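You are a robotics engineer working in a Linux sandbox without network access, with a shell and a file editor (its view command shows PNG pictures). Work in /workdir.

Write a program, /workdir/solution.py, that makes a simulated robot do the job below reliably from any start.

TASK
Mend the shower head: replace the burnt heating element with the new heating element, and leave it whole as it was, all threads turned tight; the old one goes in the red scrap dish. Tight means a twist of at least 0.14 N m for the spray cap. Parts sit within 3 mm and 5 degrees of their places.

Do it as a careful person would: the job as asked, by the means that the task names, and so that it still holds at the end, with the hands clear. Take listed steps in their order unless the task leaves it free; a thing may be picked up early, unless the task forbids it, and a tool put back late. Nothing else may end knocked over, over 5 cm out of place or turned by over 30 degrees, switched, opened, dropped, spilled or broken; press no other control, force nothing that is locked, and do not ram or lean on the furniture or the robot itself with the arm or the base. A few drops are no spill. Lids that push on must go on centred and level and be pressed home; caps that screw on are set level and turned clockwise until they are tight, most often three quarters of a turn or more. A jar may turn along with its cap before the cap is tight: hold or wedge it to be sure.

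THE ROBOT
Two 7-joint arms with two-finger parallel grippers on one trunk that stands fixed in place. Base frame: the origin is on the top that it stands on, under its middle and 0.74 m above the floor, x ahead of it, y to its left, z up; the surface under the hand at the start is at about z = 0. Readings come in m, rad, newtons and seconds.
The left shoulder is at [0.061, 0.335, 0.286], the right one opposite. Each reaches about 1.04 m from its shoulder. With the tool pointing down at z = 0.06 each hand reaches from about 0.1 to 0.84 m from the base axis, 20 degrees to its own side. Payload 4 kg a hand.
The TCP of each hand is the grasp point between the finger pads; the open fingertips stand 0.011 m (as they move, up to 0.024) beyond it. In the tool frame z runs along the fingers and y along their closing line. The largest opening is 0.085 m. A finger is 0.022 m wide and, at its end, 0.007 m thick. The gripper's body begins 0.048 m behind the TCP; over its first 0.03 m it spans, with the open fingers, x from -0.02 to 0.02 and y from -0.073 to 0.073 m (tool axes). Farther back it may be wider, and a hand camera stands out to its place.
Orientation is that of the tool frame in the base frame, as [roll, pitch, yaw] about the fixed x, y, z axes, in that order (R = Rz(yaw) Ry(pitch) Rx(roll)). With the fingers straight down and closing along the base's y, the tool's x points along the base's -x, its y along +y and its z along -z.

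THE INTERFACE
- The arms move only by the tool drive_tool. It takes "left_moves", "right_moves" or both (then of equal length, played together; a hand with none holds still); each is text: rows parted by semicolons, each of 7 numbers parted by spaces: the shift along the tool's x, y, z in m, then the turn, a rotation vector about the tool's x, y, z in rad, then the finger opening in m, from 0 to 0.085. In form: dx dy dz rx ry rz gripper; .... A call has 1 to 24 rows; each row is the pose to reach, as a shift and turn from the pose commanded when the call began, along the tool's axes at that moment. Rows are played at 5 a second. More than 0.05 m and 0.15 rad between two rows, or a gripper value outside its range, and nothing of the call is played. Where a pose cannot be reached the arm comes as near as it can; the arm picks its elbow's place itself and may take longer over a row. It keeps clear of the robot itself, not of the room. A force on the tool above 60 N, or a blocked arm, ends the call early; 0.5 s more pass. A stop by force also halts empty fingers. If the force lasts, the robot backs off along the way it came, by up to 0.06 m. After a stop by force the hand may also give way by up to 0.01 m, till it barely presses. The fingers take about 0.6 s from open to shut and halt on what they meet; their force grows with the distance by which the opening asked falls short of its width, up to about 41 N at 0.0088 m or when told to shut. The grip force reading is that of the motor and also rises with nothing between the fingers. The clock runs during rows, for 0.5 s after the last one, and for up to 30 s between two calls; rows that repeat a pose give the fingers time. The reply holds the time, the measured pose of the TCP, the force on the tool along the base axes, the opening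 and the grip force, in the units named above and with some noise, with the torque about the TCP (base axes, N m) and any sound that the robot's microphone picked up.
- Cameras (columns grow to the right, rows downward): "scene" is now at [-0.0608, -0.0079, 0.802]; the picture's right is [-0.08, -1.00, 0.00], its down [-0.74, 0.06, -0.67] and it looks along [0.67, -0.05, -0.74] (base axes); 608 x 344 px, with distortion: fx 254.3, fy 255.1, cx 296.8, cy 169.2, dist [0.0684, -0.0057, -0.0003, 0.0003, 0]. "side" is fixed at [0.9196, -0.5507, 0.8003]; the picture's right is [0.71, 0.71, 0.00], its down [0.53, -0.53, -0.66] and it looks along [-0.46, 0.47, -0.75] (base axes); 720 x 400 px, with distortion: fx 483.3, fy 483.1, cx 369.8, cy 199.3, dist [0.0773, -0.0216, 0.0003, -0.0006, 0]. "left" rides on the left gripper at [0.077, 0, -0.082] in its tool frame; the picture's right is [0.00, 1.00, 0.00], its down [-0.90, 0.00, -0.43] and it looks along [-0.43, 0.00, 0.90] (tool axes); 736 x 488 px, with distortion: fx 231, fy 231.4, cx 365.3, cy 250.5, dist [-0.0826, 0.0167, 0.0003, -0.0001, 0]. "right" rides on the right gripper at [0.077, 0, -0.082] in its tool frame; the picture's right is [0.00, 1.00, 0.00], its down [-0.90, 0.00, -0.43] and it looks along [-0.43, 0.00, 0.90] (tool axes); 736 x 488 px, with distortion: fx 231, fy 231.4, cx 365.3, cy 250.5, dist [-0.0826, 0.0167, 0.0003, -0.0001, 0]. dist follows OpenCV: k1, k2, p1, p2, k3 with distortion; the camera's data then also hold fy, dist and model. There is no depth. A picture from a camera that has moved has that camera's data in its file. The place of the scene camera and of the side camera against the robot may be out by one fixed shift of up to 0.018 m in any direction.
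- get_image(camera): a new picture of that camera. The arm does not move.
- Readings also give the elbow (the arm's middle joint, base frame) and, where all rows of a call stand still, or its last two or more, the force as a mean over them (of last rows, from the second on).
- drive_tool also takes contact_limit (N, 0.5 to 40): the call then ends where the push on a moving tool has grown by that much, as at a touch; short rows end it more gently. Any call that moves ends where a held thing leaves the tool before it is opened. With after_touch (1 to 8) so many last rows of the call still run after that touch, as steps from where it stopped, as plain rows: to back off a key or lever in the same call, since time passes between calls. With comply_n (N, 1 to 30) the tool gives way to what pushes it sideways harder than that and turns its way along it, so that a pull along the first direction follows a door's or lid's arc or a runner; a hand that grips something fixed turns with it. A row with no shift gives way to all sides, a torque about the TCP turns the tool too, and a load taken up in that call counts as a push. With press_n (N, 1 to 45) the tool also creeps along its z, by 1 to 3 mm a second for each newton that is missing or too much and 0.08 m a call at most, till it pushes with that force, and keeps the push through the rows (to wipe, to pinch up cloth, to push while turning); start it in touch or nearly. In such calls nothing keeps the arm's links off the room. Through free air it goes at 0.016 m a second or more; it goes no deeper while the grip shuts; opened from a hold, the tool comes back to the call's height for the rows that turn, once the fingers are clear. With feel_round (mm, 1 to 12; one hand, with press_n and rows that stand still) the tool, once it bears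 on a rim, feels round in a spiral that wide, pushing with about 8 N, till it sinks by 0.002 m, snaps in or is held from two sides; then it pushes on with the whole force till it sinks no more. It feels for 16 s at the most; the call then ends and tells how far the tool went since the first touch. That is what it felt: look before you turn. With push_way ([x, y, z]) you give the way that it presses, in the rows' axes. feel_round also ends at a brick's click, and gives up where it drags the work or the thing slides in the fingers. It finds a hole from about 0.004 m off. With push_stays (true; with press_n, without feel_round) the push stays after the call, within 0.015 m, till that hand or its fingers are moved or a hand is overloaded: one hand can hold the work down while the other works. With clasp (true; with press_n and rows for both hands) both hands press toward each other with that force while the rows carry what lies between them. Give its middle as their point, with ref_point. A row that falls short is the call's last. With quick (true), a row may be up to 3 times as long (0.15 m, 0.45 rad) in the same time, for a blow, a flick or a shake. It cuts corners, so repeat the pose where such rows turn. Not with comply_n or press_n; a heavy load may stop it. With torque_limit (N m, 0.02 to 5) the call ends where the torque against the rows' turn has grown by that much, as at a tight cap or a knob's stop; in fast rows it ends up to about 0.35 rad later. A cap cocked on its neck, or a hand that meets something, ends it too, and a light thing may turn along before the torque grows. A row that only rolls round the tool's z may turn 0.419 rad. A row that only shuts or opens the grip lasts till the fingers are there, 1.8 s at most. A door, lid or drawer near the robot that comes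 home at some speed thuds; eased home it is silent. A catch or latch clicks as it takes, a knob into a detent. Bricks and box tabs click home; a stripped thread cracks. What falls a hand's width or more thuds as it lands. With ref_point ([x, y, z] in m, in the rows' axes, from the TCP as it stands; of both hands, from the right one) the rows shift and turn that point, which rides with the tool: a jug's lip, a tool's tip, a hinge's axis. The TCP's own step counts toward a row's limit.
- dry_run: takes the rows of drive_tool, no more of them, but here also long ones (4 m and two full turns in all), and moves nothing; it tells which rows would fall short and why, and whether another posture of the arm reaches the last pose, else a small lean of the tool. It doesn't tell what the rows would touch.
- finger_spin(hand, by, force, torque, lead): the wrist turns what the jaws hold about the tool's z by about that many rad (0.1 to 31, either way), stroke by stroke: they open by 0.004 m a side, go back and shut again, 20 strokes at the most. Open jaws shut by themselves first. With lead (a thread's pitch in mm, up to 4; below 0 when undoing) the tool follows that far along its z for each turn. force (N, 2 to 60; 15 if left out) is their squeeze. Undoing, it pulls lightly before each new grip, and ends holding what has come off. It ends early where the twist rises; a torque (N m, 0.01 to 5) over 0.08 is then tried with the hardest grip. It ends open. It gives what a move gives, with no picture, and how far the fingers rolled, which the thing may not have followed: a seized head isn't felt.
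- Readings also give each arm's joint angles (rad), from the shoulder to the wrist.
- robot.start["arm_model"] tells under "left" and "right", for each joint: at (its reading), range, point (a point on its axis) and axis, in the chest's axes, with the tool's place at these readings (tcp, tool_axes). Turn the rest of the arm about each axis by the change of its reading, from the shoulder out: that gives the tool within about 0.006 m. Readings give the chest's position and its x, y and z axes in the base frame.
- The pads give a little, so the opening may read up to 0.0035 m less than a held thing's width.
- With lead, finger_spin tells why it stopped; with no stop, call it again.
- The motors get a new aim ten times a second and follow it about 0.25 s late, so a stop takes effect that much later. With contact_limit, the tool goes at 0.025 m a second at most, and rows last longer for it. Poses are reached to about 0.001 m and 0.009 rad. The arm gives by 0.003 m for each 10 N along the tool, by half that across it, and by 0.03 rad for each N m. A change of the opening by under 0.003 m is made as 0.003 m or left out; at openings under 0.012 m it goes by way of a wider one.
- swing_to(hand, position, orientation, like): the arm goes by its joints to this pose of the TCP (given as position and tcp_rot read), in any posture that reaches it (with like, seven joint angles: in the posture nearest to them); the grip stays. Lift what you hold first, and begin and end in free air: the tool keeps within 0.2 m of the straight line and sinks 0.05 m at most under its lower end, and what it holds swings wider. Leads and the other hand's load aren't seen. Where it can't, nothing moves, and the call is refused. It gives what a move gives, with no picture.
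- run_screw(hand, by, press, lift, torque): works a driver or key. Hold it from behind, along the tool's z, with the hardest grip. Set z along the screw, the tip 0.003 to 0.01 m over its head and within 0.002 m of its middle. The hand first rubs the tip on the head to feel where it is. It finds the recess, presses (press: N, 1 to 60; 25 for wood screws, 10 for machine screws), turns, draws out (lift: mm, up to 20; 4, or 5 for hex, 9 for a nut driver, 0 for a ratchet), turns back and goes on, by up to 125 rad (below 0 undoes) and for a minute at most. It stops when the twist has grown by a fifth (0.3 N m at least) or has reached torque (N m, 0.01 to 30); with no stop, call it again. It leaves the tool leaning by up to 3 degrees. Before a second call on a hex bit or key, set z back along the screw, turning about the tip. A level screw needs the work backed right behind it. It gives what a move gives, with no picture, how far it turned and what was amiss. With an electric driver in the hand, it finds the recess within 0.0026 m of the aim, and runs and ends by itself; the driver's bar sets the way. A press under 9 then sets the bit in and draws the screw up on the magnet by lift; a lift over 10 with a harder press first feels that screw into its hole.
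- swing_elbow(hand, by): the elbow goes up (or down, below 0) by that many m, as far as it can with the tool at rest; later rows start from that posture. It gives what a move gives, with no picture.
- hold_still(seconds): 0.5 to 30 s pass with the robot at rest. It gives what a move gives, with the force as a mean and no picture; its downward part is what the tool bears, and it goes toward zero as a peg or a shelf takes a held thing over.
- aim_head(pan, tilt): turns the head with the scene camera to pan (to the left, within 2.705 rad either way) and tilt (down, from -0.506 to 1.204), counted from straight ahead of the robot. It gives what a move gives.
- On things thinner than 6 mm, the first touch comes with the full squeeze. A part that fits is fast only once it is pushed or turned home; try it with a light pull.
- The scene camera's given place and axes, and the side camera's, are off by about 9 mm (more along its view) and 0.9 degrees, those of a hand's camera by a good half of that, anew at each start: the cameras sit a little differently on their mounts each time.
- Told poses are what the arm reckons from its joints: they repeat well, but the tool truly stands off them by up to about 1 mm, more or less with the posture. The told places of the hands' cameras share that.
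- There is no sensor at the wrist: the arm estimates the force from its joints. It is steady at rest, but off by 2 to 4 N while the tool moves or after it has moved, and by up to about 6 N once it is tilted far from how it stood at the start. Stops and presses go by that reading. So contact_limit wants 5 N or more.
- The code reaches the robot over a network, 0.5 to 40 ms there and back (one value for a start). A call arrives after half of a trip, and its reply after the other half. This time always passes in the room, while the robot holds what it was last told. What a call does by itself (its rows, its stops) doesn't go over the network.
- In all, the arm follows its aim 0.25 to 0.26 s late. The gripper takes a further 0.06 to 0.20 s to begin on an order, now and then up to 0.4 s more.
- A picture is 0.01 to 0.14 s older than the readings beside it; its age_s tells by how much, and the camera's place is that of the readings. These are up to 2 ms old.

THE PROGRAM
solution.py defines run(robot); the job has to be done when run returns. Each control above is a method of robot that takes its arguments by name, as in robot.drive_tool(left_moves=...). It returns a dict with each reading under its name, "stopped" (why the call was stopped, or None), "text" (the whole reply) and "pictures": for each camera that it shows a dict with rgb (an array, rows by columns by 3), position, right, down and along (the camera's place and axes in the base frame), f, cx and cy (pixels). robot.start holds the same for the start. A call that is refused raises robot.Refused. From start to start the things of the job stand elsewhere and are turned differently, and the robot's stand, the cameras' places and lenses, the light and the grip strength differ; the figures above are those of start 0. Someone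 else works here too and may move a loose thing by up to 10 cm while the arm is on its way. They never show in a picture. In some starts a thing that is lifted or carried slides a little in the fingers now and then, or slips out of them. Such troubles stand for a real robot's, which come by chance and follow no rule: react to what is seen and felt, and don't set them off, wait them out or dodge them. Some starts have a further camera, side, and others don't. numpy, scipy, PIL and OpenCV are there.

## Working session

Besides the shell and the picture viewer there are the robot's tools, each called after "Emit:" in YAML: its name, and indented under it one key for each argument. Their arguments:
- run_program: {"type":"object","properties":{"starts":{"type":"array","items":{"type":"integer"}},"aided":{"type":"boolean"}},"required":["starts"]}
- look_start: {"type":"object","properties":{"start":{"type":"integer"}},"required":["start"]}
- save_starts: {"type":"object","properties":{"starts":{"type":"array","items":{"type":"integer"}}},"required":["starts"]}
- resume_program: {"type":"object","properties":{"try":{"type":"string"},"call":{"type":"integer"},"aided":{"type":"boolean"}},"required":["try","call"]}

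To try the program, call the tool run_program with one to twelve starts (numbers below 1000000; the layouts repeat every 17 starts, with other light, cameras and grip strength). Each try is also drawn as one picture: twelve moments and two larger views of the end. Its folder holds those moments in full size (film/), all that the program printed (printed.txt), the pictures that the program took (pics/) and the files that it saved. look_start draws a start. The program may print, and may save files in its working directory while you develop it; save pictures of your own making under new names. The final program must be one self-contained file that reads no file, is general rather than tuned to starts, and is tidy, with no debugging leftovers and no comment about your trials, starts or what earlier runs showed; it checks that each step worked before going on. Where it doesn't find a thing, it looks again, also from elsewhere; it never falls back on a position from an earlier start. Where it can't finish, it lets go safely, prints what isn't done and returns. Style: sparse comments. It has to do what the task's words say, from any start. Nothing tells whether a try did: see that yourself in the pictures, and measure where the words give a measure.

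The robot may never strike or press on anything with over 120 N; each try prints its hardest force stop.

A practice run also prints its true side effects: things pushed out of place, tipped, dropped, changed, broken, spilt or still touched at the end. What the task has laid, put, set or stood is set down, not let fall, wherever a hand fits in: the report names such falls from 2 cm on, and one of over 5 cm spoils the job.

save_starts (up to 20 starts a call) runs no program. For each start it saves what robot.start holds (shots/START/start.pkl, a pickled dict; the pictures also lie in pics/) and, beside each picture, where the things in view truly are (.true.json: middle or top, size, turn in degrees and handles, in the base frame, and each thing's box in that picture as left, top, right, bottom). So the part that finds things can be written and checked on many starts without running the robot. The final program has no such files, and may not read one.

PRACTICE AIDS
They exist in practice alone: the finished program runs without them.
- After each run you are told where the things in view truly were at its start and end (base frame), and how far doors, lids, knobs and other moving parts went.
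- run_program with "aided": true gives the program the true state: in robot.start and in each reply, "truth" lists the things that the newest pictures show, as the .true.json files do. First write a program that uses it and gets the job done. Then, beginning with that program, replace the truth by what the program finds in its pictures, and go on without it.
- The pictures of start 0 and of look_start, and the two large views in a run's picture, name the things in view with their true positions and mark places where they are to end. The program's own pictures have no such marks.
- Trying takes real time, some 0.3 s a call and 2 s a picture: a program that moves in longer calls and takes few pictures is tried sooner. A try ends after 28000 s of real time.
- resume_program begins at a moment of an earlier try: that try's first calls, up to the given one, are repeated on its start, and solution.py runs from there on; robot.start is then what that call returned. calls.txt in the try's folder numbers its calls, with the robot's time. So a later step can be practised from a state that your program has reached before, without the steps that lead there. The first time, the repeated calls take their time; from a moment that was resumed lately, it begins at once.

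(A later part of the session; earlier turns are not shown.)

View /workdir/runs/099_start318/film.png

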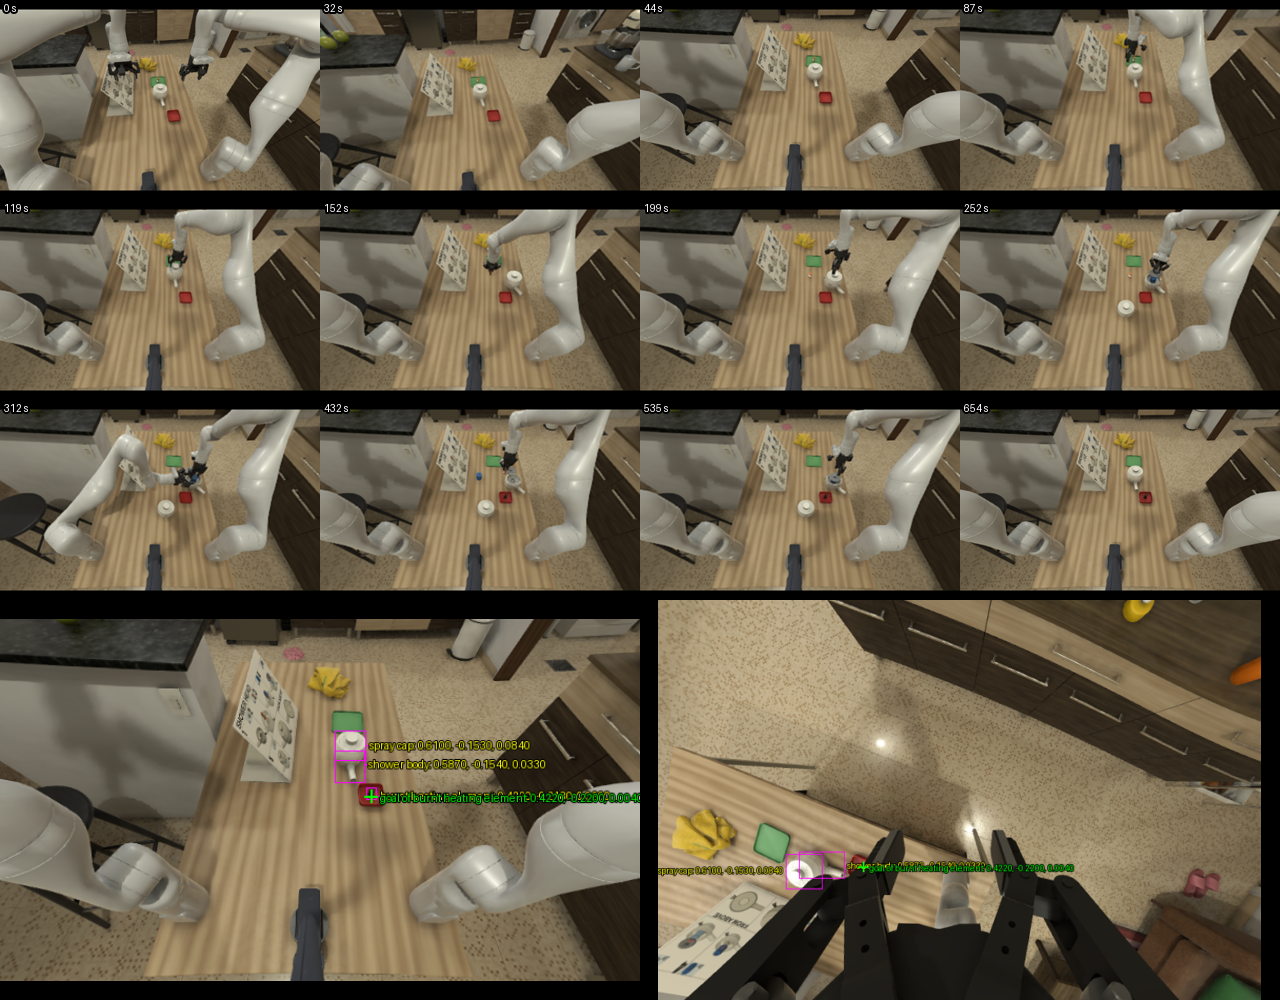

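```bash
cd /workdir/dev && sed -n 1,360p src/h_job.py
```

```text
class Job:
    TRIES = 6
    LEANS = (0.0, 0.3, -0.3, 0.5, -0.5, 0.7, 0.9)

    def __init__(self, robot):
        self.rig = Rig(robot)
        self.space = self.rig.space
        self.dish = Dish('scrap dish', 'red', 0.09, 0.025, 0.28)
        self.tray = Dish('tray', 'green', 0.14, 0.012, -0.2)
        self.cap, self.disc, self.chamber = Cap(), Disc(), Chamber()
        self.old = Element('burnt element', 'black', 'light', -0.4)
        self.new = Element('new element', 'orange', 'warmth', 0.4)
        self.body = Body([self.old, self.chamber, self.disc, self.cap])
        self.space.things = [self.body, self.dish, self.tray, self.new]
        self.main, self.helper = self.rig.arms
        self.home = self.home_yaw = None
        self.lane = []
        self.fallen = False

    # Finding things

    def raise_hands(self):
        for arm in self.rig.arms:
            if arm.position[2] < 0.5:
                arm.rise()
        for arm in sorted(self.rig.arms, key=lambda arm: -abs(arm.position[1])):
            arm.go(arm.rest_pose(azimuth(arm.position - arm.chain.shoulder)))
            arm.rest()

    def survey(self):
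        """Finds the things roughly and maps the free room."""
        rig, body, ahead = self.rig, self.body, np.array([0.2, 0, 0])
        near, far = [], []
        for arm in rig.arms:
            arm.rest()
            for opening in (0, 0.085):
                arm.grip(opening)
                near.append(arm.look().learn_table(plane(ahead, 0.2, 0.02)))
            arm.note_ledge(near[-2:])
        for pan in (-0.8, 0.8, 0.0):
            rig.call('aim_head', pan=pan, tilt=1.0)
            far.append(rig.look('scene').learn_table(plane(ahead, 0.2, 0.02)))
        for thing in (self.dish, self.tray):
            self.spot(thing, ahead, (far, 0.85), (near, 0.85))
        self.spot(body, (self.dish.position + self.tray.position) / 2, (far, 0.4), (near, 0.4), (far + near, 0.85))
        self.main, self.helper = sorted(rig.arms, key=lambda arm: abs(arm.reach(body.position) - 0.46))
        things = [self.dish, self.tray, body]
        near += [self.overlook(self.helper, thing.position) for thing in (body, self.tray)]
        self.helper.rest()
        near += [self.overlook(self.main, thing.position) for thing in things]
        for view in far + near:
            view.learn_table(np.concatenate([thing.position + 0.12 * heading(around(30)) for thing in things]))
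        for thing in things:
            self.spot(thing, thing.position, (near[-3:], 0.2), (near + far, 0.3))
        for dish in (self.dish, self.tray):
            any(dish.find(view) for view in near[-3:])
        self.spot(self.new, self.tray.position, (near[-3:], 0.12), (near + far, 0.3))
        leaflet = find_leaflet(far + near, body.position)
        for view in far + near:
            self.space.carve(view, body.position, leaflet)
        self.space.wood[norm(self.space.ground - body.position, axis=2) < 0.125] += 0.01
        self.space.refresh()

    def spot(self, thing, near, *chances):
        for views, within in chances:
            for place in peaks(*[thing.likelihood(view, near, within) for view in views]):
                return thing.stand(self.ground(thing, place), azimuth(place))
        raise Trouble(f'the {thing.name} is not in sight')

    def ground(self, thing, place):
        """The point of the table, the tray or the dish under a place."""
        inside = any(norm((place - dish.position)[:2]) < 0.8 * dish.radius for dish in (self.tray, self.dish))
        return at_height(place, 0.004 * (inside and isinstance(thing, Element)))

    def overlook(self, arm, place):
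        out = azimuth(place - arm.chain.shoulder)
        poses = []
        for back, lean, z in product(np.arange(-0.2, 0.6, 0.05), (0, 0.45, 0.8), (0.53, 0.6, 0.67)):
            cost = 8 * abs(back) + abs(lean - 0.45) - 4 * z
            poses.append(Pose(at_height(place, z) - back * heading(out), downward(out, lean, out + PI), cost))
        arm.go(arm.choose(poses))
        return arm.look()

    def inspect(self, arm, place, distance, side=0.0, aside=0.0):
        """A picture in which a place lies clear of the fingers."""
        out = azimuth(place - arm.chain.shoulder)
        poses = []
        for angle, lean, more in product(around(8), (0, 0.4, 0.8), (0, 0.05, 0.12)):
            rotation = downward(out + side + angle, lean, out + PI)
            cost = abs(wrap(angle)) + 2 * lean + 15 * more
            poses.append(Pose(place - rotation @ [0.06, aside, distance + more], rotation, cost))
        arm.go(arm.choose(poses))
        return arm.look()

    def search(self, arm, thing):
        """Looks from high up, then closely at whatever resembles the thing."""
        for side in (0, 2, -2):
            view = self.inspect(arm, thing.position, 0.28, side)
            places = peaks(thing.likelihood(view, at_height(thing.position, 0), 0.35))[:3]
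            if thing.askew:
                places = [place for place in places if thing is self.body or not self.over_body(place)]
                places.insert(0 if self.over_body(thing.position) else 3, self.body.position)
            for place in places:
                with suppress(Trouble):
                    if self.locate(arm, thing, place, side) if thing.askew else \
                            thing.find(self.inspect(arm, place, 0.13, side), self.ground(thing, place)):
                        return
        self.doubt(arm, thing)
        raise Trouble(f'the {thing.name} is not in sight')

    def doubt(self, arm, thing):
        """Notes that a loose part may have been knocked over."""
        if isinstance(thing, Part) and thing is not self.body and thing in self.space.things:
            thing.askew, arm.last, arm.partner.last = True, thing, None

    def over_body(self, place):
        return norm((place - self.body.position)[:2]) < 0.09

    def locate(self, arm, part, place, side):
        """Looks for a fallen part from three sides."""
        body = self.body
        place = at_height(place, 0.07 if self.over_body(place) else 0.01)
        views = [self.inspect(arm, place, 0.06, side + angle, aside)
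                 for angle, aside in ((1.6, 0.09), (0, 0.09), (0, -0.09))]
        pose, share = part.locate(views, place)
        if share < part.LEAST:
            return False
        part.position, part.rotation = pose.position, pose.rotation
        if part is self.cap and norm((pose.position - at_height(body.position, part.seat)) * [0.4, 0.4, 1]) < 0.008:
            self.space.things.remove(part)
            body.parts.append(part)
            part.askew = False
            body.find(views[-1])
        elif pose.rotation[2, 2] > 0.99 and pose.position[2] < self.ground(part, pose.position)[2] + 0.003:
            part.askew = False
            part.stand(self.ground(part, pose.position), part.yaw)
            part.find(views[-1])
        return True

    def approach(self, arm, thing, poses, *shift):
        """Looks at a thing from near one of `poses()` till it stays put; gives that pose."""
        for _ in range(6):
            plan = arm.choose(poses(), [(0,), shift], touch=self.contacts(thing))
            arm.go(plan.raised(*shift))
            if not thing.find(arm.look(), self.ground(thing, thing.position)):
                self.search(arm, thing)
            elif plan.gap(pose := min(poses(), key=plan.gap)) < 0.014:
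                return pose
        self.doubt(arm, thing)
        raise Trouble(f'the {thing.name} does not stay in one place')

    def watch_body(self):
        view = self.main.look()
        if not self.body.find(view):
            raise Trouble('the shower head does not show')
        return view

    def calibrate(self, arm):
        """Finds how a hand's camera sits on its mount, from pictures of the cap's holes."""
        body, cap, sightings = self.body, self.cap, []
        aims = partial(cap.grasps, (0, 0.45, -0.45))
        first = self.approach(arm, body, aims, 0.05, 0)
        for angle, rise, back in ((0, 0.09, 0.08), (-2, 0.06, 0.04), (2, 0.06, 0.04), (0, 0.035, 0.07), (0, 0.025, 0)):
            wish = Pose(first.position, turn(angle * UP) @ first.rotation)
            poses = [Pose(first.position, pose.rotation, pose.cost + 25 * wish.gap(pose)) for pose in aims()]
            arm.go(arm.choose([pose.raised(rise, back) for pose in poses], touch=self.contacts()))
            view = arm.look()
            pose, share = cap.sight(view, cap.position)
            if share > 0.6:
                sightings.append((view, cap.holes, nearest_rings(hole_radii(view, cap.holes, pose.raised(cap.FACE)))))
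        if len(sightings) < 4:
            raise Trouble('the holes of the spray cap do not show')

        def misses(x):
            face = Pose(at_height(x[6:], cap.seat + cap.FACE), np.eye(3))
            return 1000 * np.concatenate([hole_radii(view.mount(x[:6]), holes, face) - rings
                                          for view, holes, rings in sightings])
        fit = least_squares(misses, np.r_[np.zeros(6), body.position[:2]], x_scale=0.001, loss='soft_l1', f_scale=0.3)
        if np.percentile(abs(fit.fun), 90) > 0.4:
            raise Trouble('the pictures of the spray cap do not agree')
        arm.mount = fit.x[:6]
        body.find(arm.look())

    # Taking and setting down

    def contacts(self, *things):
        return [*things, self.body, self.tray, self.dish]

    def handiest(self, thing, grasps, handicap):
        """The easiest grasp with its arm; the helper's costs count so much higher."""
        options = []
        for arm in self.rig.arms:
            resting = arm.partner.spheres(arm.partner.posture(arm.partner.rest_pose()))
            poses = arm.rank(grasps, [(0,), thing.standoff],
                             opening=thing.opening, touch=self.contacts(thing), beside=resting)
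            options += [(pose.cost + handicap * (arm is self.helper), pose, arm) for pose in poses[:1]]
        if not options:
            raise Trouble(f'the {thing.name} is out of reach')
        return min(options, key=lambda option: option[0])[1:]

    def get_ready(self, arm):
        arm.partner.rest()
        if not arm.mount.any():
            self.calibrate(arm)

    def close_on(self, arm, part, pose):
        if self.home is None and part in (self.body, self.cap):
            self.home, self.home_yaw = at_height(self.body.position, 0), self.body.yaw
        arm.move(pose.raised(0, out=0.035).position, pose.rotation)
        if arm.move(pose.position, pose.rotation, step=0.005, contact_limit=10):
            raise Trouble(f'the fingers met something at the {part.name}')
        arm.settle(pose)
        if abs(arm.grip(0) - part.span(pose.rotation)) > 0.004:
            raise Trouble(f'the grip missed the {part.name}')
        offset = (part.position - arm.position) @ arm.rotation
        offset[1] = (part.position - pose.position) @ pose.rotation[:, 1] * part.overturned
        part.grasp = Pose(offset, pose.rotation.T @ part.rotation)

    def carry(self, arm, part):
        centres = (part.outline() - arm.position) @ arm.rotation
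        arm.held, arm.last, arm.partner.last = part, part, None
        arm.load = np.column_stack([centres, np.full(len(centres), 0.01)])
        arm.narrowest = arm.width / 2 if part.span(arm.rotation) < 0.01 else part.width - 0.006
        part.fast = False
        (self.body.parts if part in self.body.parts else self.space.things).remove(part)

    def deliver(self, arm, holder):
        holder.append(arm.held)
        arm.held, arm.load = None, arm.load[:0]

    def take(self, arm, part, leans=(0.0,)):
        arm.grip(part.opening)
        holder = self.body if part in self.body.parts else part
        pose = self.approach(arm, holder, partial(part.grasps, leans), *part.standoff)
        try:
            self.close_on(arm, part, pose)
        except Trouble:
            self.doubt(arm, part)
            raise
        self.carry(arm, part)
        arm.move(arm.position + (0.06 if part.askew else 0.035) * UP, step=0.012)
        arm.look()
        part.check_grasp()

    def release(self, arm, part):
        arm.unload()
        arm.grip(part.opening)
        arm.move(arm.position + 0.045 * UP, step=0.02)

    def free_places(self, part, reach, spacing):
        """Bare places on the table with their costs, near the shower head and in the main arm's reach."""
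        edge, bare = self.space.table()
        ground = self.space.ground

        def distance(point):
            return norm((ground - point)[..., :2], axis=2)
        pillars = [pillar for thing in self.space.things if thing is not part for pillar in thing.pillars()]
        away = np.min([distance(top) - radius for top, radius in pillars], 0)
        room = np.min([edge - 0.03, bare - 0.008, away], 0) - max(part.radius, 0.03)
        cost = 3 * distance(self.body.position) + 25 * (0.04 - room).clip(0) + 10 * (0.14 - edge).clip(0)
        cost += sum(20 * (0.1 + part.radius - distance(point)).clip(0) for point in self.lane)
        out = self.main.reach(ground)
        cost[(room < 0.01) | (out < reach[0]) | (out > reach[1])] = np.inf
        while np.isfinite(cost.min()):
            place = ground.reshape(-1, 3)[cost.argmin()]
            yield place, cost.min()
            cost[distance(place) < spacing] = np.inf

    def lower(self, arm, pose):
        part = arm.held
        arm.move(pose.position + 0.032 * UP, pose.rotation)
        if not arm.touch_down(pose, 0.03, 5):
            raise Trouble(f'there is nothing to set the {part.name} on')
        # An early touch at two places running means that it hangs lower in the fingers.
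        part.bumped = arm.position[2] > pose.position[2] + 0.007 and not part.bumped
        if part.bumped:
            self.space.wood[norm(self.space.ground - part.position, axis=2) < part.radius + 0.02] = 0
            raise Trouble(f'something lies under the {part.name}')
        self.deliver(arm, self.space.things)
        self.release(arm, part)
        part.askew = part.rotation[2, 2] < 0.8
        part.stand(self.ground(part, part.position), part.yaw)

    def set_down(self, arm, places):
        """Sets the held part down in the cheapest of some poses."""
        def poses():
            return [arm.held.tool_pose(*place) for place in places]
        plan = arm.choose(poses(), [(0,), (0.045, 0.03)], touch=[arm.held])
        arm.go(plan.raised(0.035))
        arm.look()
        self.lower(arm, min(poses(), key=plan.gap))

    def parking(self, part, haste):
        """Ways to stand a held part on a free place or, failing that, to lay it with room at its top end."""
        for (place, cost), angle in product(self.free_places(part, (0.28, 0.67), 0.04), around(6)):
            if part.grasp.rotation[2, 2] > 0.7:
                yield place + part.height * UP, angle, cost, PI
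                continue
            yield place, part.yaw + angle, cost + haste * norm((place - part.position)[:2]) + 0.1 * abs(wrap(angle))
            for side in (-1, 1) if part.grasp.rotation[2, 2] > -0.6 else ():
                beyond = place + 0.05 * UP + 0.09 * side * turn(angle * UP) @ np.cross(part.grasp.rotation[1], UP)
                room = min(*self.space.distance(beyond[None], [part], table=False), 0.07)
                cramp = abs(self.main.reach(beyond) - 0.5) - 5 * room
                yield place + part.radius * UP, angle, cost + 10 + 6 * cramp, side * PI / 2

    def park(self, arm, haste=0.0):
        self.set_down(arm, list(self.parking(arm.held, haste)))

    def bring_near(self):
        """Moves the shower head to where the arm is strong enough to pull and both hands have room."""
        arm, body, here = self.main, self.body, self.body.position
        sites = [(place, cost + 1) for place, cost in self.free_places(body, (0.32, 0.5), 0.06)][:10]
        sites.append((here, 40 * max(arm.reach(here) - 0.5, 0)))
        options, parts = [], body.parts
        body.parts = [self.chamber]
        for place, cost in sites:
            body.stand(place, body.yaw)
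            cost += 10 * max(0.3 - self.helper.reach(place), 0)
            options += [(cost + strain, place, hold) for strain, _, hold in self.pull_plans(self.chamber)[:1]]
        body.parts = parts
        body.stand(here, body.yaw)
        if not options:
            raise Trouble('there is no place to work at')
        _, place, hold = min(options, key=lambda option: option[0])
        self.lane = [hold.raised(0, out=out).position for out in (0.06, 0.12, 0.18)]
        if place is not here:
            self.take(arm, body)
            self.set_down(arm, [(place, body.yaw + angle, 0.3 * abs(wrap(angle))) for angle in around(18)])
            self.watch_body()
        body.shut += body.proud

    def put_back(self):
        body, home = self.body, self.home
        if norm(body.position - home) > 0.02 or abs(wrap(body.yaw - self.home_yaw)) > 0.2:
            self.take(self.main, body)
            misses = product([np.zeros(3), *0.03 * heading(around(8))], (0, 0.2, -0.2))
            self.set_down(self.main, [(home + shift, self.home_yaw + angle, 9 * abs(angle) + 150 * norm(shift))
                                      for shift, angle in misses])
            self.watch_body()

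    def discard(self):
        arm, old, dish = self.main, self.old, self.dish

        def poses():
            return [old.tool_pose(at_height(dish.position, 0.004 + 0.012 * abs(lean)), yaw, 5 * abs(lean), lean)
                    for yaw, lean in product(around(16), (0, 0.15, -0.15, 0.3, -0.3, 0.45, -0.45))]
        self.lower(arm, self.approach(arm, dish, poses, 0.05, 0))
        if not self.discarded(arm.look()):
            raise Trouble('the burnt element does not show in the dish')

    def discarded(self, view):
        return bool(peaks(view.spots(self.old.colour, 0.01, at_height(self.dish.position, 0.02), 0.045)))

    def check_dishes(self):
        for dish in (self.dish, self.tray):
            before = Pose(dish.position, dish.rotation)
            views = (self.overlook(self.main, thing.position) for thing in (dish, self.body))
            if any(dish.find(view) for view in views) and dish.strayed(before):
                dish.home = dish.home or before
```

```bash
cd /workdir/dev && sed -n 361,702p src/h_job.py
```

```text
    def drag_back(self, dish):
        home, (_, arm) = dish.home, self.handiest(dish, dish.grasps(), 0.5)
        self.get_ready(arm)
        arm.grip(dish.opening)
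        self.close_on(arm, dish, self.approach(arm, dish, dish.grasps, *dish.standoff))
        arm.move(home.position + home.rotation @ ((arm.position - dish.position) @ dish.rotation),
                 home.rotation @ dish.grasp.rotation.T, step=0.005, spin=0.05, contact_limit=15)
        dish.position, dish.rotation = home.position, arm.rotation @ dish.grasp.rotation
        arm.withdraw()
        if not dish.find(self.inspect(arm, home.position, 0.13)) or dish.strayed(home):
            raise Trouble(f'the {dish.name} is not back in its place')
        self.helper.rest()

    def tidy(self):
        """Undoes what a falling part did to the dishes."""
        for dish in (self.dish, self.tray):
            if dish.home and dish.strayed(dish.home):
                self.drag_back(dish)
        if self.fallen and not self.discarded(self.inspect(self.main, self.dish.position, 0.13)):
            self.remove(self.old)

    def fetch(self):
        """Stands the new element where the main hand can take it from straight above."""
        pose, arm = self.handiest(self.new, self.new.grasps(self.LEANS), 2)
        if arm is self.helper or pose.rotation[2, 2] > -0.99:
            self.get_ready(arm)
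            self.take(arm, self.new, self.LEANS)
            self.park(arm)
            self.helper.rest()

    # The threaded cap

    def twist_room(self, postures, sense):
        return self.main.twist_room(postures, sense, opening=self.cap.opening, touch=self.contacts())

    def seize_cap(self, sense):
        """Grips the cap in a posture that leaves room to turn it."""
        arm, cap = self.main, self.cap
        plans = arm.rank(cap.grasps(), [(0,), (0.035,)], touch=self.contacts())
        if not plans:
            raise Trouble('the spray cap is out of reach')
        rooms = self.twist_room([arm.posture(plan) for plan in plans], sense)
        best = plans[np.argmin([plan.cost - room for plan, room in zip(plans, rooms)])]

        def poses():
            return [Pose(cap.position + cap.hold * UP, best.rotation, swivel=best.swivel)]
        self.close_on(arm, cap, self.approach(arm, self.body, poses, 0.035, 0))

    def screw(self, angle, press, step=0.3):
        """Turns the gripped cap counter-clockwise; tells how far the body turned along despite the press."""
        arm, sense, body_yaw = self.main, np.sign(angle), self.body.yaw
        for _ in range(16):
            if self.twist_room([arm.joints], sense)[0] < min(abs(angle), 0.6):
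                self.release(arm, self.cap)
                self.seize_cap(sense)
            stroke, yaw = sense * min(*self.twist_room([arm.joints], sense), abs(angle), 19 * step), arm.yaw
            arm.twist(stroke, Body.PITCH, step, press_n=press)
            self.cap.carried(arm)
            angle -= stroke + wrap(arm.yaw - yaw - stroke)
            if sense * angle < 0.08:
                self.watch_body()
                return sense * wrap(self.body.yaw - body_yaw)
        raise Trouble('the wrist has no room to turn the cap')

    def unscrew(self):
        arm, body, cap = self.main, self.body, self.cap
        cap.stand(cap.position, body.yaw)
        arm.grip(cap.opening)
        self.seize_cap(1)
        shut = cap.fast and body.proud < 0.0025
        if shut and all(self.screw(0.6, press, 0.1) > 0.4 for press in (30, 45)):
            raise Trouble('the spray cap does not come loose')
        cap.fast = False
        free = shut and self.screw(Body.THREAD + 0.3, 10) < 0.3 and body.proud > 0.0035
        for _ in range(38):
            # At the thread's end the cap drags the body along.
            free = free or self.screw(0.3, 25, 0.15) > 0.12
        if body.proud < 0.003:
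            raise Trouble('the spray cap does not come off')
        self.carry(arm, cap)
        arm.move(at_height(arm.position, 0.185), step=0.012)

    def tighten(self):
        """Turns till the body, pressed on the table with 30 N, turns along: about 0.4 N m."""
        self.screw(0.6 - Body.THREAD, 10)
        for _ in range(36):
            dragged = self.screw(-0.22, 30, 0.06) > 0.08
            if dragged or self.body.proud < 0.001 and abs(self.main.read('wrist_torque')[2]) > 0.6:
                self.cap.fast = True
                return
        raise Trouble('the spray cap does not get tight')

    def offer_cap(self, giver):
        """Holds the cap out sideways over a bare place; gives the other hand's grip on its knob."""
        cap, taker, offers = self.cap, giver.partner, []
        across = azimuth(giver.chain.shoulder - taker.chain.shoulder)
        places = list(self.free_places(cap, (0.3, 0.7), 0.1))
        for (place, cost), z, angle, roll in product(places, (0.2, 0.35, 0.5), (-0.5, 0, 0.5), around(6)):
            offers.append(Pose(place + z * UP, downward(roll, 1.5, across + angle), cost + 6 * z))
        for offer in giver.rank(offers, [(0,), (0, 0, 0.07)]):
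            cap.carried(offer)
            plans = taker.rank(cap.grasps(), [(0,), cap.standoff], touch=[cap],
                               beside=giver.spheres(giver.posture(offer)))
            if plans and plans[0].cost < 2.8:
                giver.go(offer)
                return plans[0]
        raise Trouble('the hands have no room to meet')

    def turn_over(self):
        """One hand lifts the overturned cap by its wall, and the other takes it by its knob."""
        cap = self.cap
        self.main.rest()
        giver = self.helper if self.helper.rank(cap.grasps(), [(0,), cap.standoff], touch=[cap]) else self.main
        taker = giver.partner
        taker.grip(cap.opening)
        self.take(giver, cap)
        plan = self.offer_cap(giver)
        taker.go(plan.raised(*cap.standoff))
        if not cap.find(taker.look()):
            raise Trouble('the spray cap does not show')
        self.close_on(taker, cap, min(cap.grasps(), key=plan.gap))
        self.deliver(giver, self.space.things)
        self.carry(taker, cap)
        giver.grip(0.03)
        giver.move(giver.position - 0.07 * giver.rotation[:, 2], step=0.012)
        giver.rest()
        taker.look()
        self.park(taker)

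    # The parts that snap in

    def pull_plans(self, part):
        """Costs of grips on a part with holds on the rim that go with them, the best first."""
        arm, plans, contacts = self.main, [], self.contacts()
        shifts = [(0.002,), (0.015, 0, 0.04)]
        post = [v[..., :SHOULDER, :] if v.ndim > 1 else v[:SHOULDER] for v in arm.spheres()]
        rim = self.body.rim_poses(crowded=azimuth(arm.chain.shoulder - self.body.position))
        holds = self.helper.rank(rim, shifts, opening=0.085, touch=contacts, beside=post)
        rim = [pose for pose in rim if any(hold.position is pose.position for hold in holds[:80])]
        for pose in arm.rank(part.grasps(), [(0,), (0.06,)], opening=part.opening, touch=contacts)[:30]:
            if not holds or plans and pose.cost + holds[0].cost > plans[0][0] - 0.2:
                break
            centres, radii = arm.spheres([arm.posture(pose.raised(rise)) for rise in (0, 0.03, 0.06)], part.opening)
            puller = centres.reshape(1, -1, 3), np.tile(radii, 3)
            # Where both hands close along one line, a hard pull swings the body round in the fingers.
            alike = [part is self.chamber and abs(hold.rotation[:, 1] @ pose.rotation[:, 1]) > 0.9 for hold in rim]
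            choices = [Pose(hold.position, hold.rotation, hold.cost + cost) for hold, cost in zip(rim, alike)]
            for hold in self.helper.rank(choices, shifts, opening=0.085, touch=contacts, beside=puller)[:1]:
                plans = sorted(plans + [(pose.cost + hold.cost, pose, hold)], key=lambda plan: plan[0])
        return plans

    def hold_down(self, part):
        """Brings the main hand over a part and presses the body on the table with the other."""
        arm, helper, body = self.main, self.helper, self.body
        arm.grip(part.opening)
        helper.grip(0.085)
        for _ in range(5):
            helper.rest()
            place, plans = body.position, self.pull_plans(part)
            if not plans:
                break
            _, pose, hold = plans[0]
            arm.go(pose.raised(0.04))
            if not body.find(arm.look()):
                self.search(arm, body)
                continue
            if norm(body.position - place) < 0.01:
                helper.go(hold.raised(0.015, out=0.04))
                self.watch_body()
            if norm(body.position - place) < 0.01:
                hold.position = hold.position + body.position - place
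                helper.move(hold.position + 0.008 * UP, hold.rotation, step=0.015)
                if not (helper.touch_down(hold, 0.008) and helper.bear_down(32 if part is self.chamber else 20)):
                    helper.shunned.append(helper.joints)
                    raise Trouble('the fingers get no hold on the rim')
                self.watch_body()
                return min(part.grasps(), key=pose.gap)
        raise Trouble('the two hands have no room at the shower head')

    def pull(self, part):
        arm = self.main
        pose = self.hold_down(part)
        self.close_on(arm, part, pose)
        self.rig.heard = ''
        for _ in range(12):
            if part.fast and arm.position[2] < pose.position[2] + 0.007:
                arm.move(arm.position + 0.002 * UP, step=0.002)
                part.fast = 'pop' not in self.rig.heard
        if part.fast:
            arm.move(pose.position - 0.008 * UP, pose.rotation, step=0.002, contact_limit=40)
            raise Trouble(f'the {part.name} does not come off')
        self.carry(arm, part)
        arm.move(at_height(arm.position, part.hold + 0.096), step=0.012)
        self.helper.withdraw()
        self.helper.rest()

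    def press(self, part, force):
        if 'snap' not in self.rig.heard:
            self.main.bear_down(force)
        part.fast = 'snap' in self.rig.heard

    def push_home(self, part):
        """Presses on the top with the fingertips, harder than a grip could."""
        arm, opening = self.main, max(part.width - 0.022, 0)
        arm.grip(opening)
        height = part.seat + min(part.height, 0.048) + fingertip(opening)
        top = Pose(at_height(self.body.position, height), downward(arm.yaw))
        arm.settle(top.raised(0.012))
        arm.touch_down(top, 0.004)
        self.press(part, 45)
        self.release(arm, part)
        if not part.fast:
            raise Trouble(f'the {part.name} does not snap in')

    def insert(self, part):
        """Lowers the held part into its seat, feeling for it where it catches."""
        arm, body = self.main, self.body
        unwound = Body.THREAD * (part is self.cap)
        foot = part.seat + Body.PITCH * unwound / (2 * PI) + 0.001 * part.snaps

        def poses():
            return [part.tool_pose(at_height(body.position, foot), body.yaw + unwound + angle, abs(wrap(angle)) ** 0.3)
                    for angle in part.seat_yaws()]
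        clear = max([body.height] + [other.seat + other.height for other in body.parts]) + 0.02 - foot
        plan = self.approach(arm, body, poses, clear, 0.02 + part.radius)
        part.check_grasp()
        arm.move(plan.position + clear * UP, plan.rotation)
        arm.look()
        pose = min(poses(), key=plan.gap)
        self.rig.heard = ''
        for hop in [np.zeros(3), *0.002 * heading(around(4))]:
            aim = Pose(pose.position + hop, pose.rotation)
            arm.settle(aim.raised(0.012), part.grasp.position)
            arm.touch_down(aim, 0.004)
            if arm.position[2] > pose.position[2] + 0.0035:
                arm.drive(np.zeros((5, 6)), press_n=8, feel_round=3)
            if arm.position[2] < pose.position[2] + 0.0035 or 'snap' in self.rig.heard:
                return self.deliver(arm, body.parts)
            arm.move(arm.position + 0.006 * UP)
        raise Trouble(f'the {part.name} does not go in')

    # The job

    def remove(self, part):
        if part is self.cap and part in self.body.parts:
            self.unscrew()
        elif part.snaps and part in self.body.parts:
            self.pull(part)
        else:
            self.take(self.main, part)
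        if part is self.old:
            self.discard()
        else:
            self.park(self.main)

    def mount(self, part):
        if part in self.body.parts:
            self.remove(part)
        if part is self.new:
            self.fetch()
        self.take(self.main, part)
        self.insert(part)
        if part is self.cap:
            self.tighten()
        if part.snaps:
            self.press(part, 22)
        self.release(self.main, part)
        if part.snaps and not part.fast:
            self.watch_body()
            self.push_home(part)
        if not part.shows(self.watch_body()) or part is self.cap and self.body.proud > 0.0025:
            raise Trouble(f'the {part.name} does not sit right')

    def recover(self):
        """Brings the hands clear, sets down what they hold and stands up what they lost."""
        for arm in (self.main, self.helper):
            if arm.emptied:
                self.fallen = arm.held.askew = True
                arm.held.stand(at_height(arm.held.position, 0), arm.held.yaw)
                self.deliver(arm, self.space.things)
            arm.withdraw()
        for arm in (self.helper, self.main):
            for _ in range(4):
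                if arm.held:
                    arm.look()
                    self.park(arm, 20)
                elif arm.last and arm.last.askew:
                    self.search(arm, arm.last)
                    if arm.last is self.cap and self.cap.overturned:
                        self.turn_over()
                    elif arm.last.askew:
                        self.take(arm, arm.last, (np.arange(-10, 11) if arm.last.snaps else np.arange(-1, 7)) * PI / 16)
            self.helper.rest()
        if self.fallen:
            self.check_dishes()

    def attempt(self, step):
        """Tries a step a few times; gives what is amiss if it keeps failing."""
        amiss = None
        for _ in range(self.TRIES):
            try:
                if amiss:
                    self.recover()
                step()
                return None
            except FAULTS as fault:
                amiss = str(fault) or repr(fault)
                print(f'Trouble: {amiss}.')
        return amiss

    def let_go(self):
        with suppress(*FAULTS):
            self.recover()
        for arm in self.rig.arms:
            with suppress(*FAULTS):
                if arm.held:
                    self.lower(arm, arm.held.tool_pose(at_height(arm.held.position, 0), arm.held.yaw))
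                arm.rest()

    def steps(self):
        covers = [self.cap, self.disc, self.chamber]
        return [('raise the hands', self.raise_hands),
                ('find the things', self.survey),
                ('calibrate the camera', lambda: self.calibrate(self.main)),
                ('make room', self.bring_near),
                ('fetch the new element', self.fetch),
                *[(f'take out the {part.name}', partial(self.remove, part)) for part in [*covers, self.old]],
                *[(f'put in the {part.name}', partial(self.mount, part)) for part in [self.new, *covers[::-1]]],
                ('put the shower head back', self.put_back),
                ('tidy up', self.tidy),
                ('clear the hands', lambda: self.main.rest())]


def run(robot):
    job = Job(robot)
    steps = job.steps()
    for index, (_, step) in enumerate(steps):
        if amiss := job.attempt(step):
            job.let_go()
            print(f'Stopped because {amiss}. Not done:', '; '.join(name for name, _ in steps[index:]))
            return
    print('The new element is in, the shower head is shut tight and the burnt element is in the dish.')
```

```bash
cd /workdir/dev && cat src/e_arm.py; cat off.py | head -40
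```

```text
def sounds(reply):
    return ''.join(line for line in reply['text'].splitlines() if line.startswith('heard'))


class Rig:
    """The robot with its latest readings."""

    def __init__(self, robot):
        self.robot, self.reading, self.heard = robot, dict(robot.start), ''
        self.space = Space()
        head = np.array(robot.start['pictures']['scene']['position'])
        self.mast = np.linspace(0.05 * UP, head, 16), np.r_[0.07, 0.06, [0.04] * 13, 0.1]
        self.arms = [Arm(self, side) for side in ('left', 'right')]
        self.arms[0].partner, self.arms[1].partner = self.arms[::-1]

    def call(self, control, **arguments):
        try:
            reply = getattr(self.robot, control)(**arguments)
        except self.robot.Refused as refusal:
            raise Refusal(f'{control} was refused ({refusal})') from None
        self.reading.update(reply)
        self.heard += sounds(reply)
        return reply

    def look(self, camera):
        spheres, solids, mount = [self.mast] if camera != 'scene' else [], [], np.zeros(6)
        for arm in self.arms:
            (centres,), radii = arm.spheres()
            if arm.side == camera:
                centres, radii, mount = centres[:ELBOW], radii[:ELBOW], arm.mount
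                solids = [solid.moved(arm.position, arm.rotation) for solid in gripper_solids(arm.width)]
            spheres.append((centres, radii))
        picture = self.call('get_image', camera=camera)['pictures'][camera]
        view = View(picture, [np.concatenate(values) for values in zip(*spheres)], 7 if camera == 'scene' else 4)
        return view.mount(mount).hide(solids, 1 if mount.any() else 12)


def shortest_path(cost, free):
    """From node 0 to node 1, testing only the edges of promising paths."""
    tested = set()
    for _ in range(900):
        onward = dijkstra(cost, indices=1, return_predecessors=True)[1]
        if onward[0] < 0:
            break
        path = [0]
        while path[-1] != 1:
            path.append(onward[path[-1]])
        blocked = False
        for a, b in set(zip(path, path[1:])) - tested:
            tested.add((a, b))
            if not free(a, b):
                cost[a, b] = cost[b, a] = np.inf
                blocked = True
        if not blocked:
            return path
    return None


def grow_trees(ends, samples, advance):
    """Grows a tree from each end till they meet. `advance` goes as far as it can toward a posture."""
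    trees = [[(end,)] for end in ends]
    for count, sample in enumerate(samples):
        for tree in trees[::(-1) ** count]:
            branch = tree[norm((np.array([b[-1] for b in tree]) - sample) * [6, 6, 4, 5, 2, 3, 1], axis=1).argmin()]
            aim, sample = sample, advance(branch[-1], sample)
            tree.append((*branch, sample))
        if sample is aim:
            return np.array(trees[0][-1][1:] + trees[1][-1][1:-1])
    return np.zeros((0, 7))


class Arm:
    SWIVELS = (0.0, -0.45, 0.45, -0.9, 0.9)
    MARGIN = 0.018

    def __init__(self, rig, side):
        self.rig, self.side, self.chain = rig, side, Chain(rig.robot.start, side)
        self.partner = self.held = self.last = None
        self.opening, self.narrowest = 0.085, 0.0
        self.load = np.zeros((0, 4))
        self.ledge = np.zeros((0, 3))
        self.mount = np.zeros(6)
        self.passed, self.shunned = [], []  # postures of earlier ways, and those that did not work
        self.random = np.random.default_rng(0)

    def read(self, name):
        return np.array(self.rig.reading[f'{self.side}_{name}'], float)

    position = property(lambda self: self.read('position'))
    rotation = property(lambda self: Rotation.from_euler('xyz', self.read('tcp_rot')).as_matrix())
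    yaw = property(lambda self: azimuth(self.rotation[:, 0]))
    joints = property(lambda self: self.read('joint angles'))
    width = property(lambda self: float(self.read('grip_width')))
    emptied = property(lambda self: self.held and self.width < self.narrowest)

    def reach(self, point):
        return norm((point - self.chain.shoulder)[..., :2], axis=-1)

    def look(self):
        view = self.rig.look(self.side).learn_table(plane(at_height(self.position, 0), 0.2, 0.02))
        if self.held:
            self.held.track(view, self)
            view.hide(self.held.placed())
        return view

    def order(self, control, **arguments):
        reply = self.rig.call(control, **arguments)
        if self.held:
            self.held.carried(self)
        if self.emptied:
            raise Trouble(f'the {self.held.name} slipped out')
        return reply

    def drive(self, rows, **options):
        text = '; '.join(' '.join(f'{v:.5f}' for v in [*row, self.opening]) for row in rows)
        return self.order('drive_tool', **{f'{self.side}_moves': text}, **options)

    def move(self, position, rotation=None, step=0.03, spin=0.14, **options):
        """Goes straight to a pose; tells whether it was stopped on the way."""
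        rotation = self.rotation if rotation is None else rotation
        for _ in range(4):
            way = np.r_[(position - self.position) @ self.rotation, turn_vector(self.rotation.T @ rotation)]
            count = int(max(norm(way[:3]) / step, norm(way[3:]) / spin)) + 1
            reply = self.drive([way * (k + 1) / count for k in range(min(count, 24))], **options)
            if reply['stopped'] or count <= 24:
                break
        return bool(reply['stopped'])

    def settle(self, pose, tip=np.zeros(3)):
        """Goes straight to a pose and trims it till the point `tip` of the tool is in place."""
        self.move(pose.position, pose.rotation, step=0.02)
        for _ in range(4):
            miss = pose.position - self.position + (pose.rotation - self.rotation) @ tip
            if norm(miss * [1, 1, 0.5]) < 0.0003:
                return
            self.move(self.position + 0.75 * miss)
        if norm(miss) > 0.003:
            raise Trouble(f'the {self.side} hand does not reach its place')

    def touch_down(self, pose, beyond, limit=6):
        """Sinks gently to a little under a pose; tells whether it met something."""
        height = np.inf
        while self.move(pose.position - beyond * UP, pose.rotation, step=0.002, contact_limit=limit):
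            # The force reading can jump in free air, so an early touch has to come twice.
            if not pose.position[2] + 0.003 < self.position[2] < height - 0.001:
                return True
            height = self.position[2]
        return False

    def bear_down(self, force):
        """Changes the downward push by steps, against the arm's sideways give; tells whether it holds."""
        place, first = self.position, self.read('force')[2]
        for push in np.linspace(first, force, int(abs(force - first) / 7) + 2)[1:].clip(3):
            back = at_height(place - self.position + 0.00015 * self.read('force'), 0) @ self.rotation
            reply = self.drive([[*back, 0, 0, 0]] * 4, press_n=push, push_way=(-UP @ self.rotation).tolist())
            if reply['stopped'] or 'snap' in sounds(reply) or norm(self.position - place) > 0.008:
                return False
        return True

    def unload(self):
        if self.read('force')[2] > 7:
            self.bear_down(3)

    def withdraw(self):
        self.unload()
        if not self.held:
            self.grip(min(self.width + 0.018, 0.085) if self.opening == 0 else self.opening)
        if self.position[2] < 0.16:
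            self.move(self.position + 0.02 * UP, step=0.005)
            self.move(self.position - 0.05 * self.rotation[:, 2], step=0.012)

    def grip(self, opening):
        self.opening = opening
        self.drive(np.zeros((2, 6)))
        return self.width

    def posture(self, pose):
        return self.chain.inverse(pose.position[None], pose.rotation[None], np.array([pose.swivel or 0.0]))[0]

    def spheres(self, joints=None, opening=None):
        joints = self.joints if joints is None else joints
        on_tool = np.r_[hand_spheres(self.width if opening is None else opening), self.load]
        return self.chain.spheres(np.atleast_2d(joints), on_tool)

    def clearance(self, joints, opening=None, touch=(), beside=None):
        """Least gap for each posture. Fingers and load may meet the things in `touch`."""
        centres, radii = self.spheres(joints, opening)
        tips = len(radii) - 4 - len(self.load)

        def apart(group, others, bulk):
            gaps = (cdist(centres[:, group].reshape(-1, 3), others) - bulk).min(1, initial=1)
            return gaps.reshape(len(centres), -1) - radii[group]

        (others,), bulk = self.partner.spheres() if beside is None else beside
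        own = norm(centres[:, HAND:, None] - centres[:, None, :ELBOW], axis=3) - radii[:ELBOW]
        gaps = [self.rig.space.distance(centres[:, ELBOW:tips], [t for t in touch if t.askew]) - radii[ELBOW:tips],
                self.rig.space.distance(centres[:, tips:], touch, table=not touch) - radii[tips:],
                apart(slice(UPPER_ARM, None), others[HAND:], bulk[HAND:]) * (2.5 if touch else 1),
                apart(slice(UPPER_ARM, None), others[:HAND], bulk[:HAND]),
                apart(slice(UPPER_ARM, None), *self.rig.mast),
                own.min(2) - radii[HAND:]]
        if len(self.ledge):
            # The upper arm may come about as near to a ledge as it does when it turns upright.
            upright = norm((self.ledge - self.chain.shoulder)[:, :2], axis=1).min() - 0.081
            gaps.append(0.04 + 6 * (apart(slice(SHOULDER, ELBOW), self.ledge, 0) - min(upright, 0.025)))
        return np.hstack(gaps).min(1)

    def note_ledge(self, views):
        """A dark top that shows between the resting hand and its shoulder is taken to be at the worst height."""
        grid = plane(self.chain.shoulder + 0.04 * UP, 0.3, 0.005)
        seen = np.array([view.sees(grid) for view in views])
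        dark = np.array([view.sample(cv2.blur(view.mask('black') * 1.0, (5, 5)), grid) > 0.5 for view in views])
        out = (grid - self.chain.shoulder) @ heading(azimuth(self.position - self.chain.shoulder))
        top = seen.any(0) & (dark | ~seen).all(0) & (out > 0.04) & (self.rig.space.distance(grid) < 0.02)
        top = large_parts(ndimage.binary_opening(top, np.ones((3, 3))), 500)
        self.ledge = grid[top & ~ndimage.binary_erosion(top)]

    def rank(self, poses, shifts=((0,),), **surroundings):
        """Those poses that the arm can take when raised by each of the shifts, the easiest first."""
        poses = [Pose(pose.position, pose.rotation, pose.cost + 0.3 * abs(swivel), swivel)
                 for pose, swivel in product(poses, self.SWIVELS) if pose.swivel in (None, swivel)]
        for shift in shifts:
            if not poses:
                break
            columns = zip(*[(pose.position, pose.rotation, pose.cost, pose.swivel) for pose in poses])
            batch = Pose(*map(np.array, columns)).raised(*shift)
            joints = self.chain.inverse(batch.position, batch.rotation, batch.swivel)
            slack, gaps = self.chain.slack(joints), np.zeros(len(poses))
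            if (slack > 0.04).any():
                gaps[slack > 0.04] = self.clearance(joints[slack > 0.04], **surroundings)
            strain = 2 * (0.3 - slack).clip(0) + 1200 * (0.04 - gaps).clip(0) ** 2
            strain += 0.03 * abs(joints - self.joints).max(1)
            strain += sum((1 - norm((joints - posture)[:, :4], axis=1) / 1.2).clip(0) for posture in self.shunned)
            for pose, cost in zip(poses, strain):
                pose.cost += cost / len(shifts)
            poses = [pose for pose, gap in zip(poses, gaps) if gap > 0.003]
        return sorted(poses, key=lambda pose: pose.cost)

    def choose(self, *options, **surroundings):
        ranked = self.rank(*options, **surroundings)
        if not ranked:
            raise Trouble(f'the {self.side} hand has no room to get there')
        return ranked[0]

    def stopovers(self, ends, wild=False, count=700):
        """Random free postures round the way between two others."""
        uniform, normal = self.random.uniform, self.random.normal
        share = uniform(-0.5, 1.5, (count, 1)).clip(0, 1)
        between = ends[0] + share * (ends[1] - ends[0])
        if not len(self.load):
            between[::3, 0] = uniform(*np.sort(ends[:, 0]), count)[::3]
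        position, rotation, _, _ = self.chain.forward(between)
        shift = uniform([-0.3, -0.3, 0], [0.3, 0.3, 0.4], (count, 3)) * uniform(0, 1, (count, 3))
        spread = uniform(0.1, 1, (count, 1))
        twist = turn(spread ** 2 * normal(0, [0.6 * wild, 0.6 * wild, 1], (count, 3)))
        swivel = between[:, 2] * self.chain.signs[2] + normal(0, 0.3 * wild, count)
        stops = self.chain.inverse(position + spread * shift, twist @ rotation, swivel)
        stops = stops[self.chain.slack(stops) > 0.06]
        return stops[self.clearance(stops) > 0.6 * self.MARGIN][:150] if len(stops) else stops

    def route(self, goal):
        """Postures between here and the goal that straight joint moves join without collision."""
        ends = np.array([self.joints, self.posture(goal)])
        gaps, known = self.clearance(ends), [] if self.held else self.passed[-30:]

        def advance(a, b):
            line = np.linspace(a, b, int(norm((a - b) * [6, 6, 4, 5, 2, 3, 1]) / 0.11) + 2)
            need = np.minimum((gaps - 0.003 + 2 * margin * cdist(line, ends)).min(1), margin)
            for k in range(1, len(line), 24):
                tight = self.clearance(line[k:k + 24]) < need[k:k + 24]
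                if tight.any():
                    return line[max(k + tight.argmax() - 3, 0)]
            return b

        for margin, tries in zip(self.MARGIN * np.array([1, 1, 1, 0.6]), (0, 0, 3, 12)):
            samples = [stop for _ in range(tries) for stop in self.stopovers(ends, wild=not len(self.load))]
            branches = grow_trees(ends, samples, advance)
            nodes = np.vstack([ends, *known, branches, self.stopovers(ends)[:20 if tries else None]])
            tcp = self.chain.forward(nodes)[0]
            lengths = cdist(tcp, tcp) + 0.06 * cdist(nodes, nodes) + 0.03
            path = shortest_path(lengths, lambda a, b: (advance(nodes[a], nodes[b]) == nodes[b]).all())
            if path:
                self.passed += [nodes[k] for k in path[1:-1] if k >= 2 + len(known)]
                return np.concatenate([self.chain.pieces(nodes[a], nodes[b]) for a, b in zip(path, path[1:])])
        self.shunned.append(ends[1])
        raise Trouble(f'the {self.side} arm finds no free way')

    def swing(self, joints, pose=None, splits=3):
        aim = pose or Pose(*(values[0] for values in self.chain.forward(joints[None])[:2]))
        try:
            reply = self.order('swing_to', hand=self.side, position=aim.position.tolist(), like=joints.tolist(),
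                               orientation=Rotation.from_matrix(aim.rotation).as_euler('xyz').tolist())
        except Refusal:
            if not splits:
                self.shunned.append(joints)
                raise
            self.swing((self.joints + joints) / 2, None, splits - 1)
            return self.swing(joints, pose, splits - 1)
        if reply['stopped']:
            self.shunned.append(joints)
            raise Trouble(f'the {self.side} arm was stopped on its way')

    def go(self, pose):
        *stops, last = self.route(pose)
        for joints in stops:
            self.swing(joints)
        if abs(last - self.joints).max() < 0.2:
            self.move(pose.position, pose.rotation)
        else:
            self.swing(last, pose)

    def twist_room(self, postures, sense, **surroundings):
        """How far the tool can turn about the vertical from each posture, counter-clockwise for sense 1."""
        path = self.chain.rolled(np.array(postures), 0.1 * sense, 56)
        slack, gaps = np.reshape([self.chain.slack(path), self.clearance(path, **surroundings)], (2, -1, len(postures)))
        fine = (slack >= np.minimum(0.08, slack[0] - 0.01)) & (gaps >= np.minimum(0.008, gaps[0] - 0.002))
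        return 0.1 * fine[1:].cumprod(0).sum(0)

    def twist(self, angle, pitch=0.0, step=0.3, **options):
        """Turns counter-clockwise and rises along a thread. Any push is built up first."""
        shares = np.linspace(0, 1, int(abs(angle) / step) + 2)[1:]
        shares = np.r_[np.zeros(4 if 'press_n' in options else 0), shares]
        return self.drive(np.outer(shares, [0, 0, -angle * pitch / (2 * PI), 0, 0, -angle]), **options)

    def rest_pose(self, angle=None):
        """High up with the upper arm upright, by default turned to the arm's own side."""
        angle = 1.2 * np.sign(self.chain.shoulder[1]) if angle is None else angle
        return Pose(at_height(self.chain.shoulder, 0.6) + 0.33 * heading(angle), downward(angle, 0.3, angle + PI))

    def rest(self):
        if self.rest_pose().gap(self) > 0.01:
            self.go(self.rest_pose())

    def rise(self):
        """Up and in from the start pose, before anything is known about the room."""
        out = at_height(self.position - self.chain.shoulder, 0)
        self.move(at_height(self.position, max(self.position[2], 0.38)), step=0.045)
        self.move(at_height(self.chain.shoulder + out * min(1, 0.44 / norm(out)), 0.53),
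                  turn(0.3 * heading(azimuth(out) - PI / 2)) @ self.rotation, step=0.045)


from util import *
exec(compile(src()+open('dbg.py').read(),'solution','exec'))
def replay(t,n=9999):
    J=Job(_Replay(None,f'/workdir/runs/{t}/log.pkl',n))
    try: J.run()
    except Exception as e: print('end',repr(e))
    return J
def mapimg(J):
    sp=J.space;edge,bare=sp.table();h=(sp.taken*sp.grid[...,2]).max(2)
    a=np.dstack([h/.48*255,(edge>0)*100+(np.minimum(edge,bare)>0)*80,sp.taken[...,12]*255])
    for p in [t.position for t in sp.things]+[x.chain.shoulder for x in J.rig.arms]: i,j=((p-sp.ORIGIN)/sp.CELL).round().astype(int)[:2];a[i-1:i+2,j-1:j+2]=255
    return a[::-1,::-1][5:105,20:140]
def views(run,s,sel=lambda k,e:True):
    S,L=log(run,s);out=[]
    if 'scene' not in S['pictures'] or 'arm_model' not in S: S=next(x for x in (pickle.load(open(f,'rb'))[0] for f in sorted(glob.glob(f'/workdir/runs/*_start{s}/log.pkl'))) if 'scene' in x['pictures'] and 'arm_model' in x)
    class FR: start=S
    rig=Rig(FR)
    for k,e in enumerate(L,1):
        if e['pictures'] and sel(k,e):
            rig.reading.update(e);rig.call=lambda *a,**b:e
            for a,m in zip(rig.arms,e['mounts']): a.mount=m
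            v=rig.look(list(e['pictures'])[0]);v.e=e;v.k=k;out.append(v)
    return out
def rect(v,c,reach,cell):
    g=plane(np.array(c,float),reach,cell)
    return np.dstack([v.sample(v.rgb[...,i],g) for i in range(3)])[::-1,::-1].copy()
class _NoRobot:
    Refused=KeyError
    def __getattr__(s,n): raise StopIteration(n)
def cp(t,k): return _load(_NoRobot(),t,k)
```

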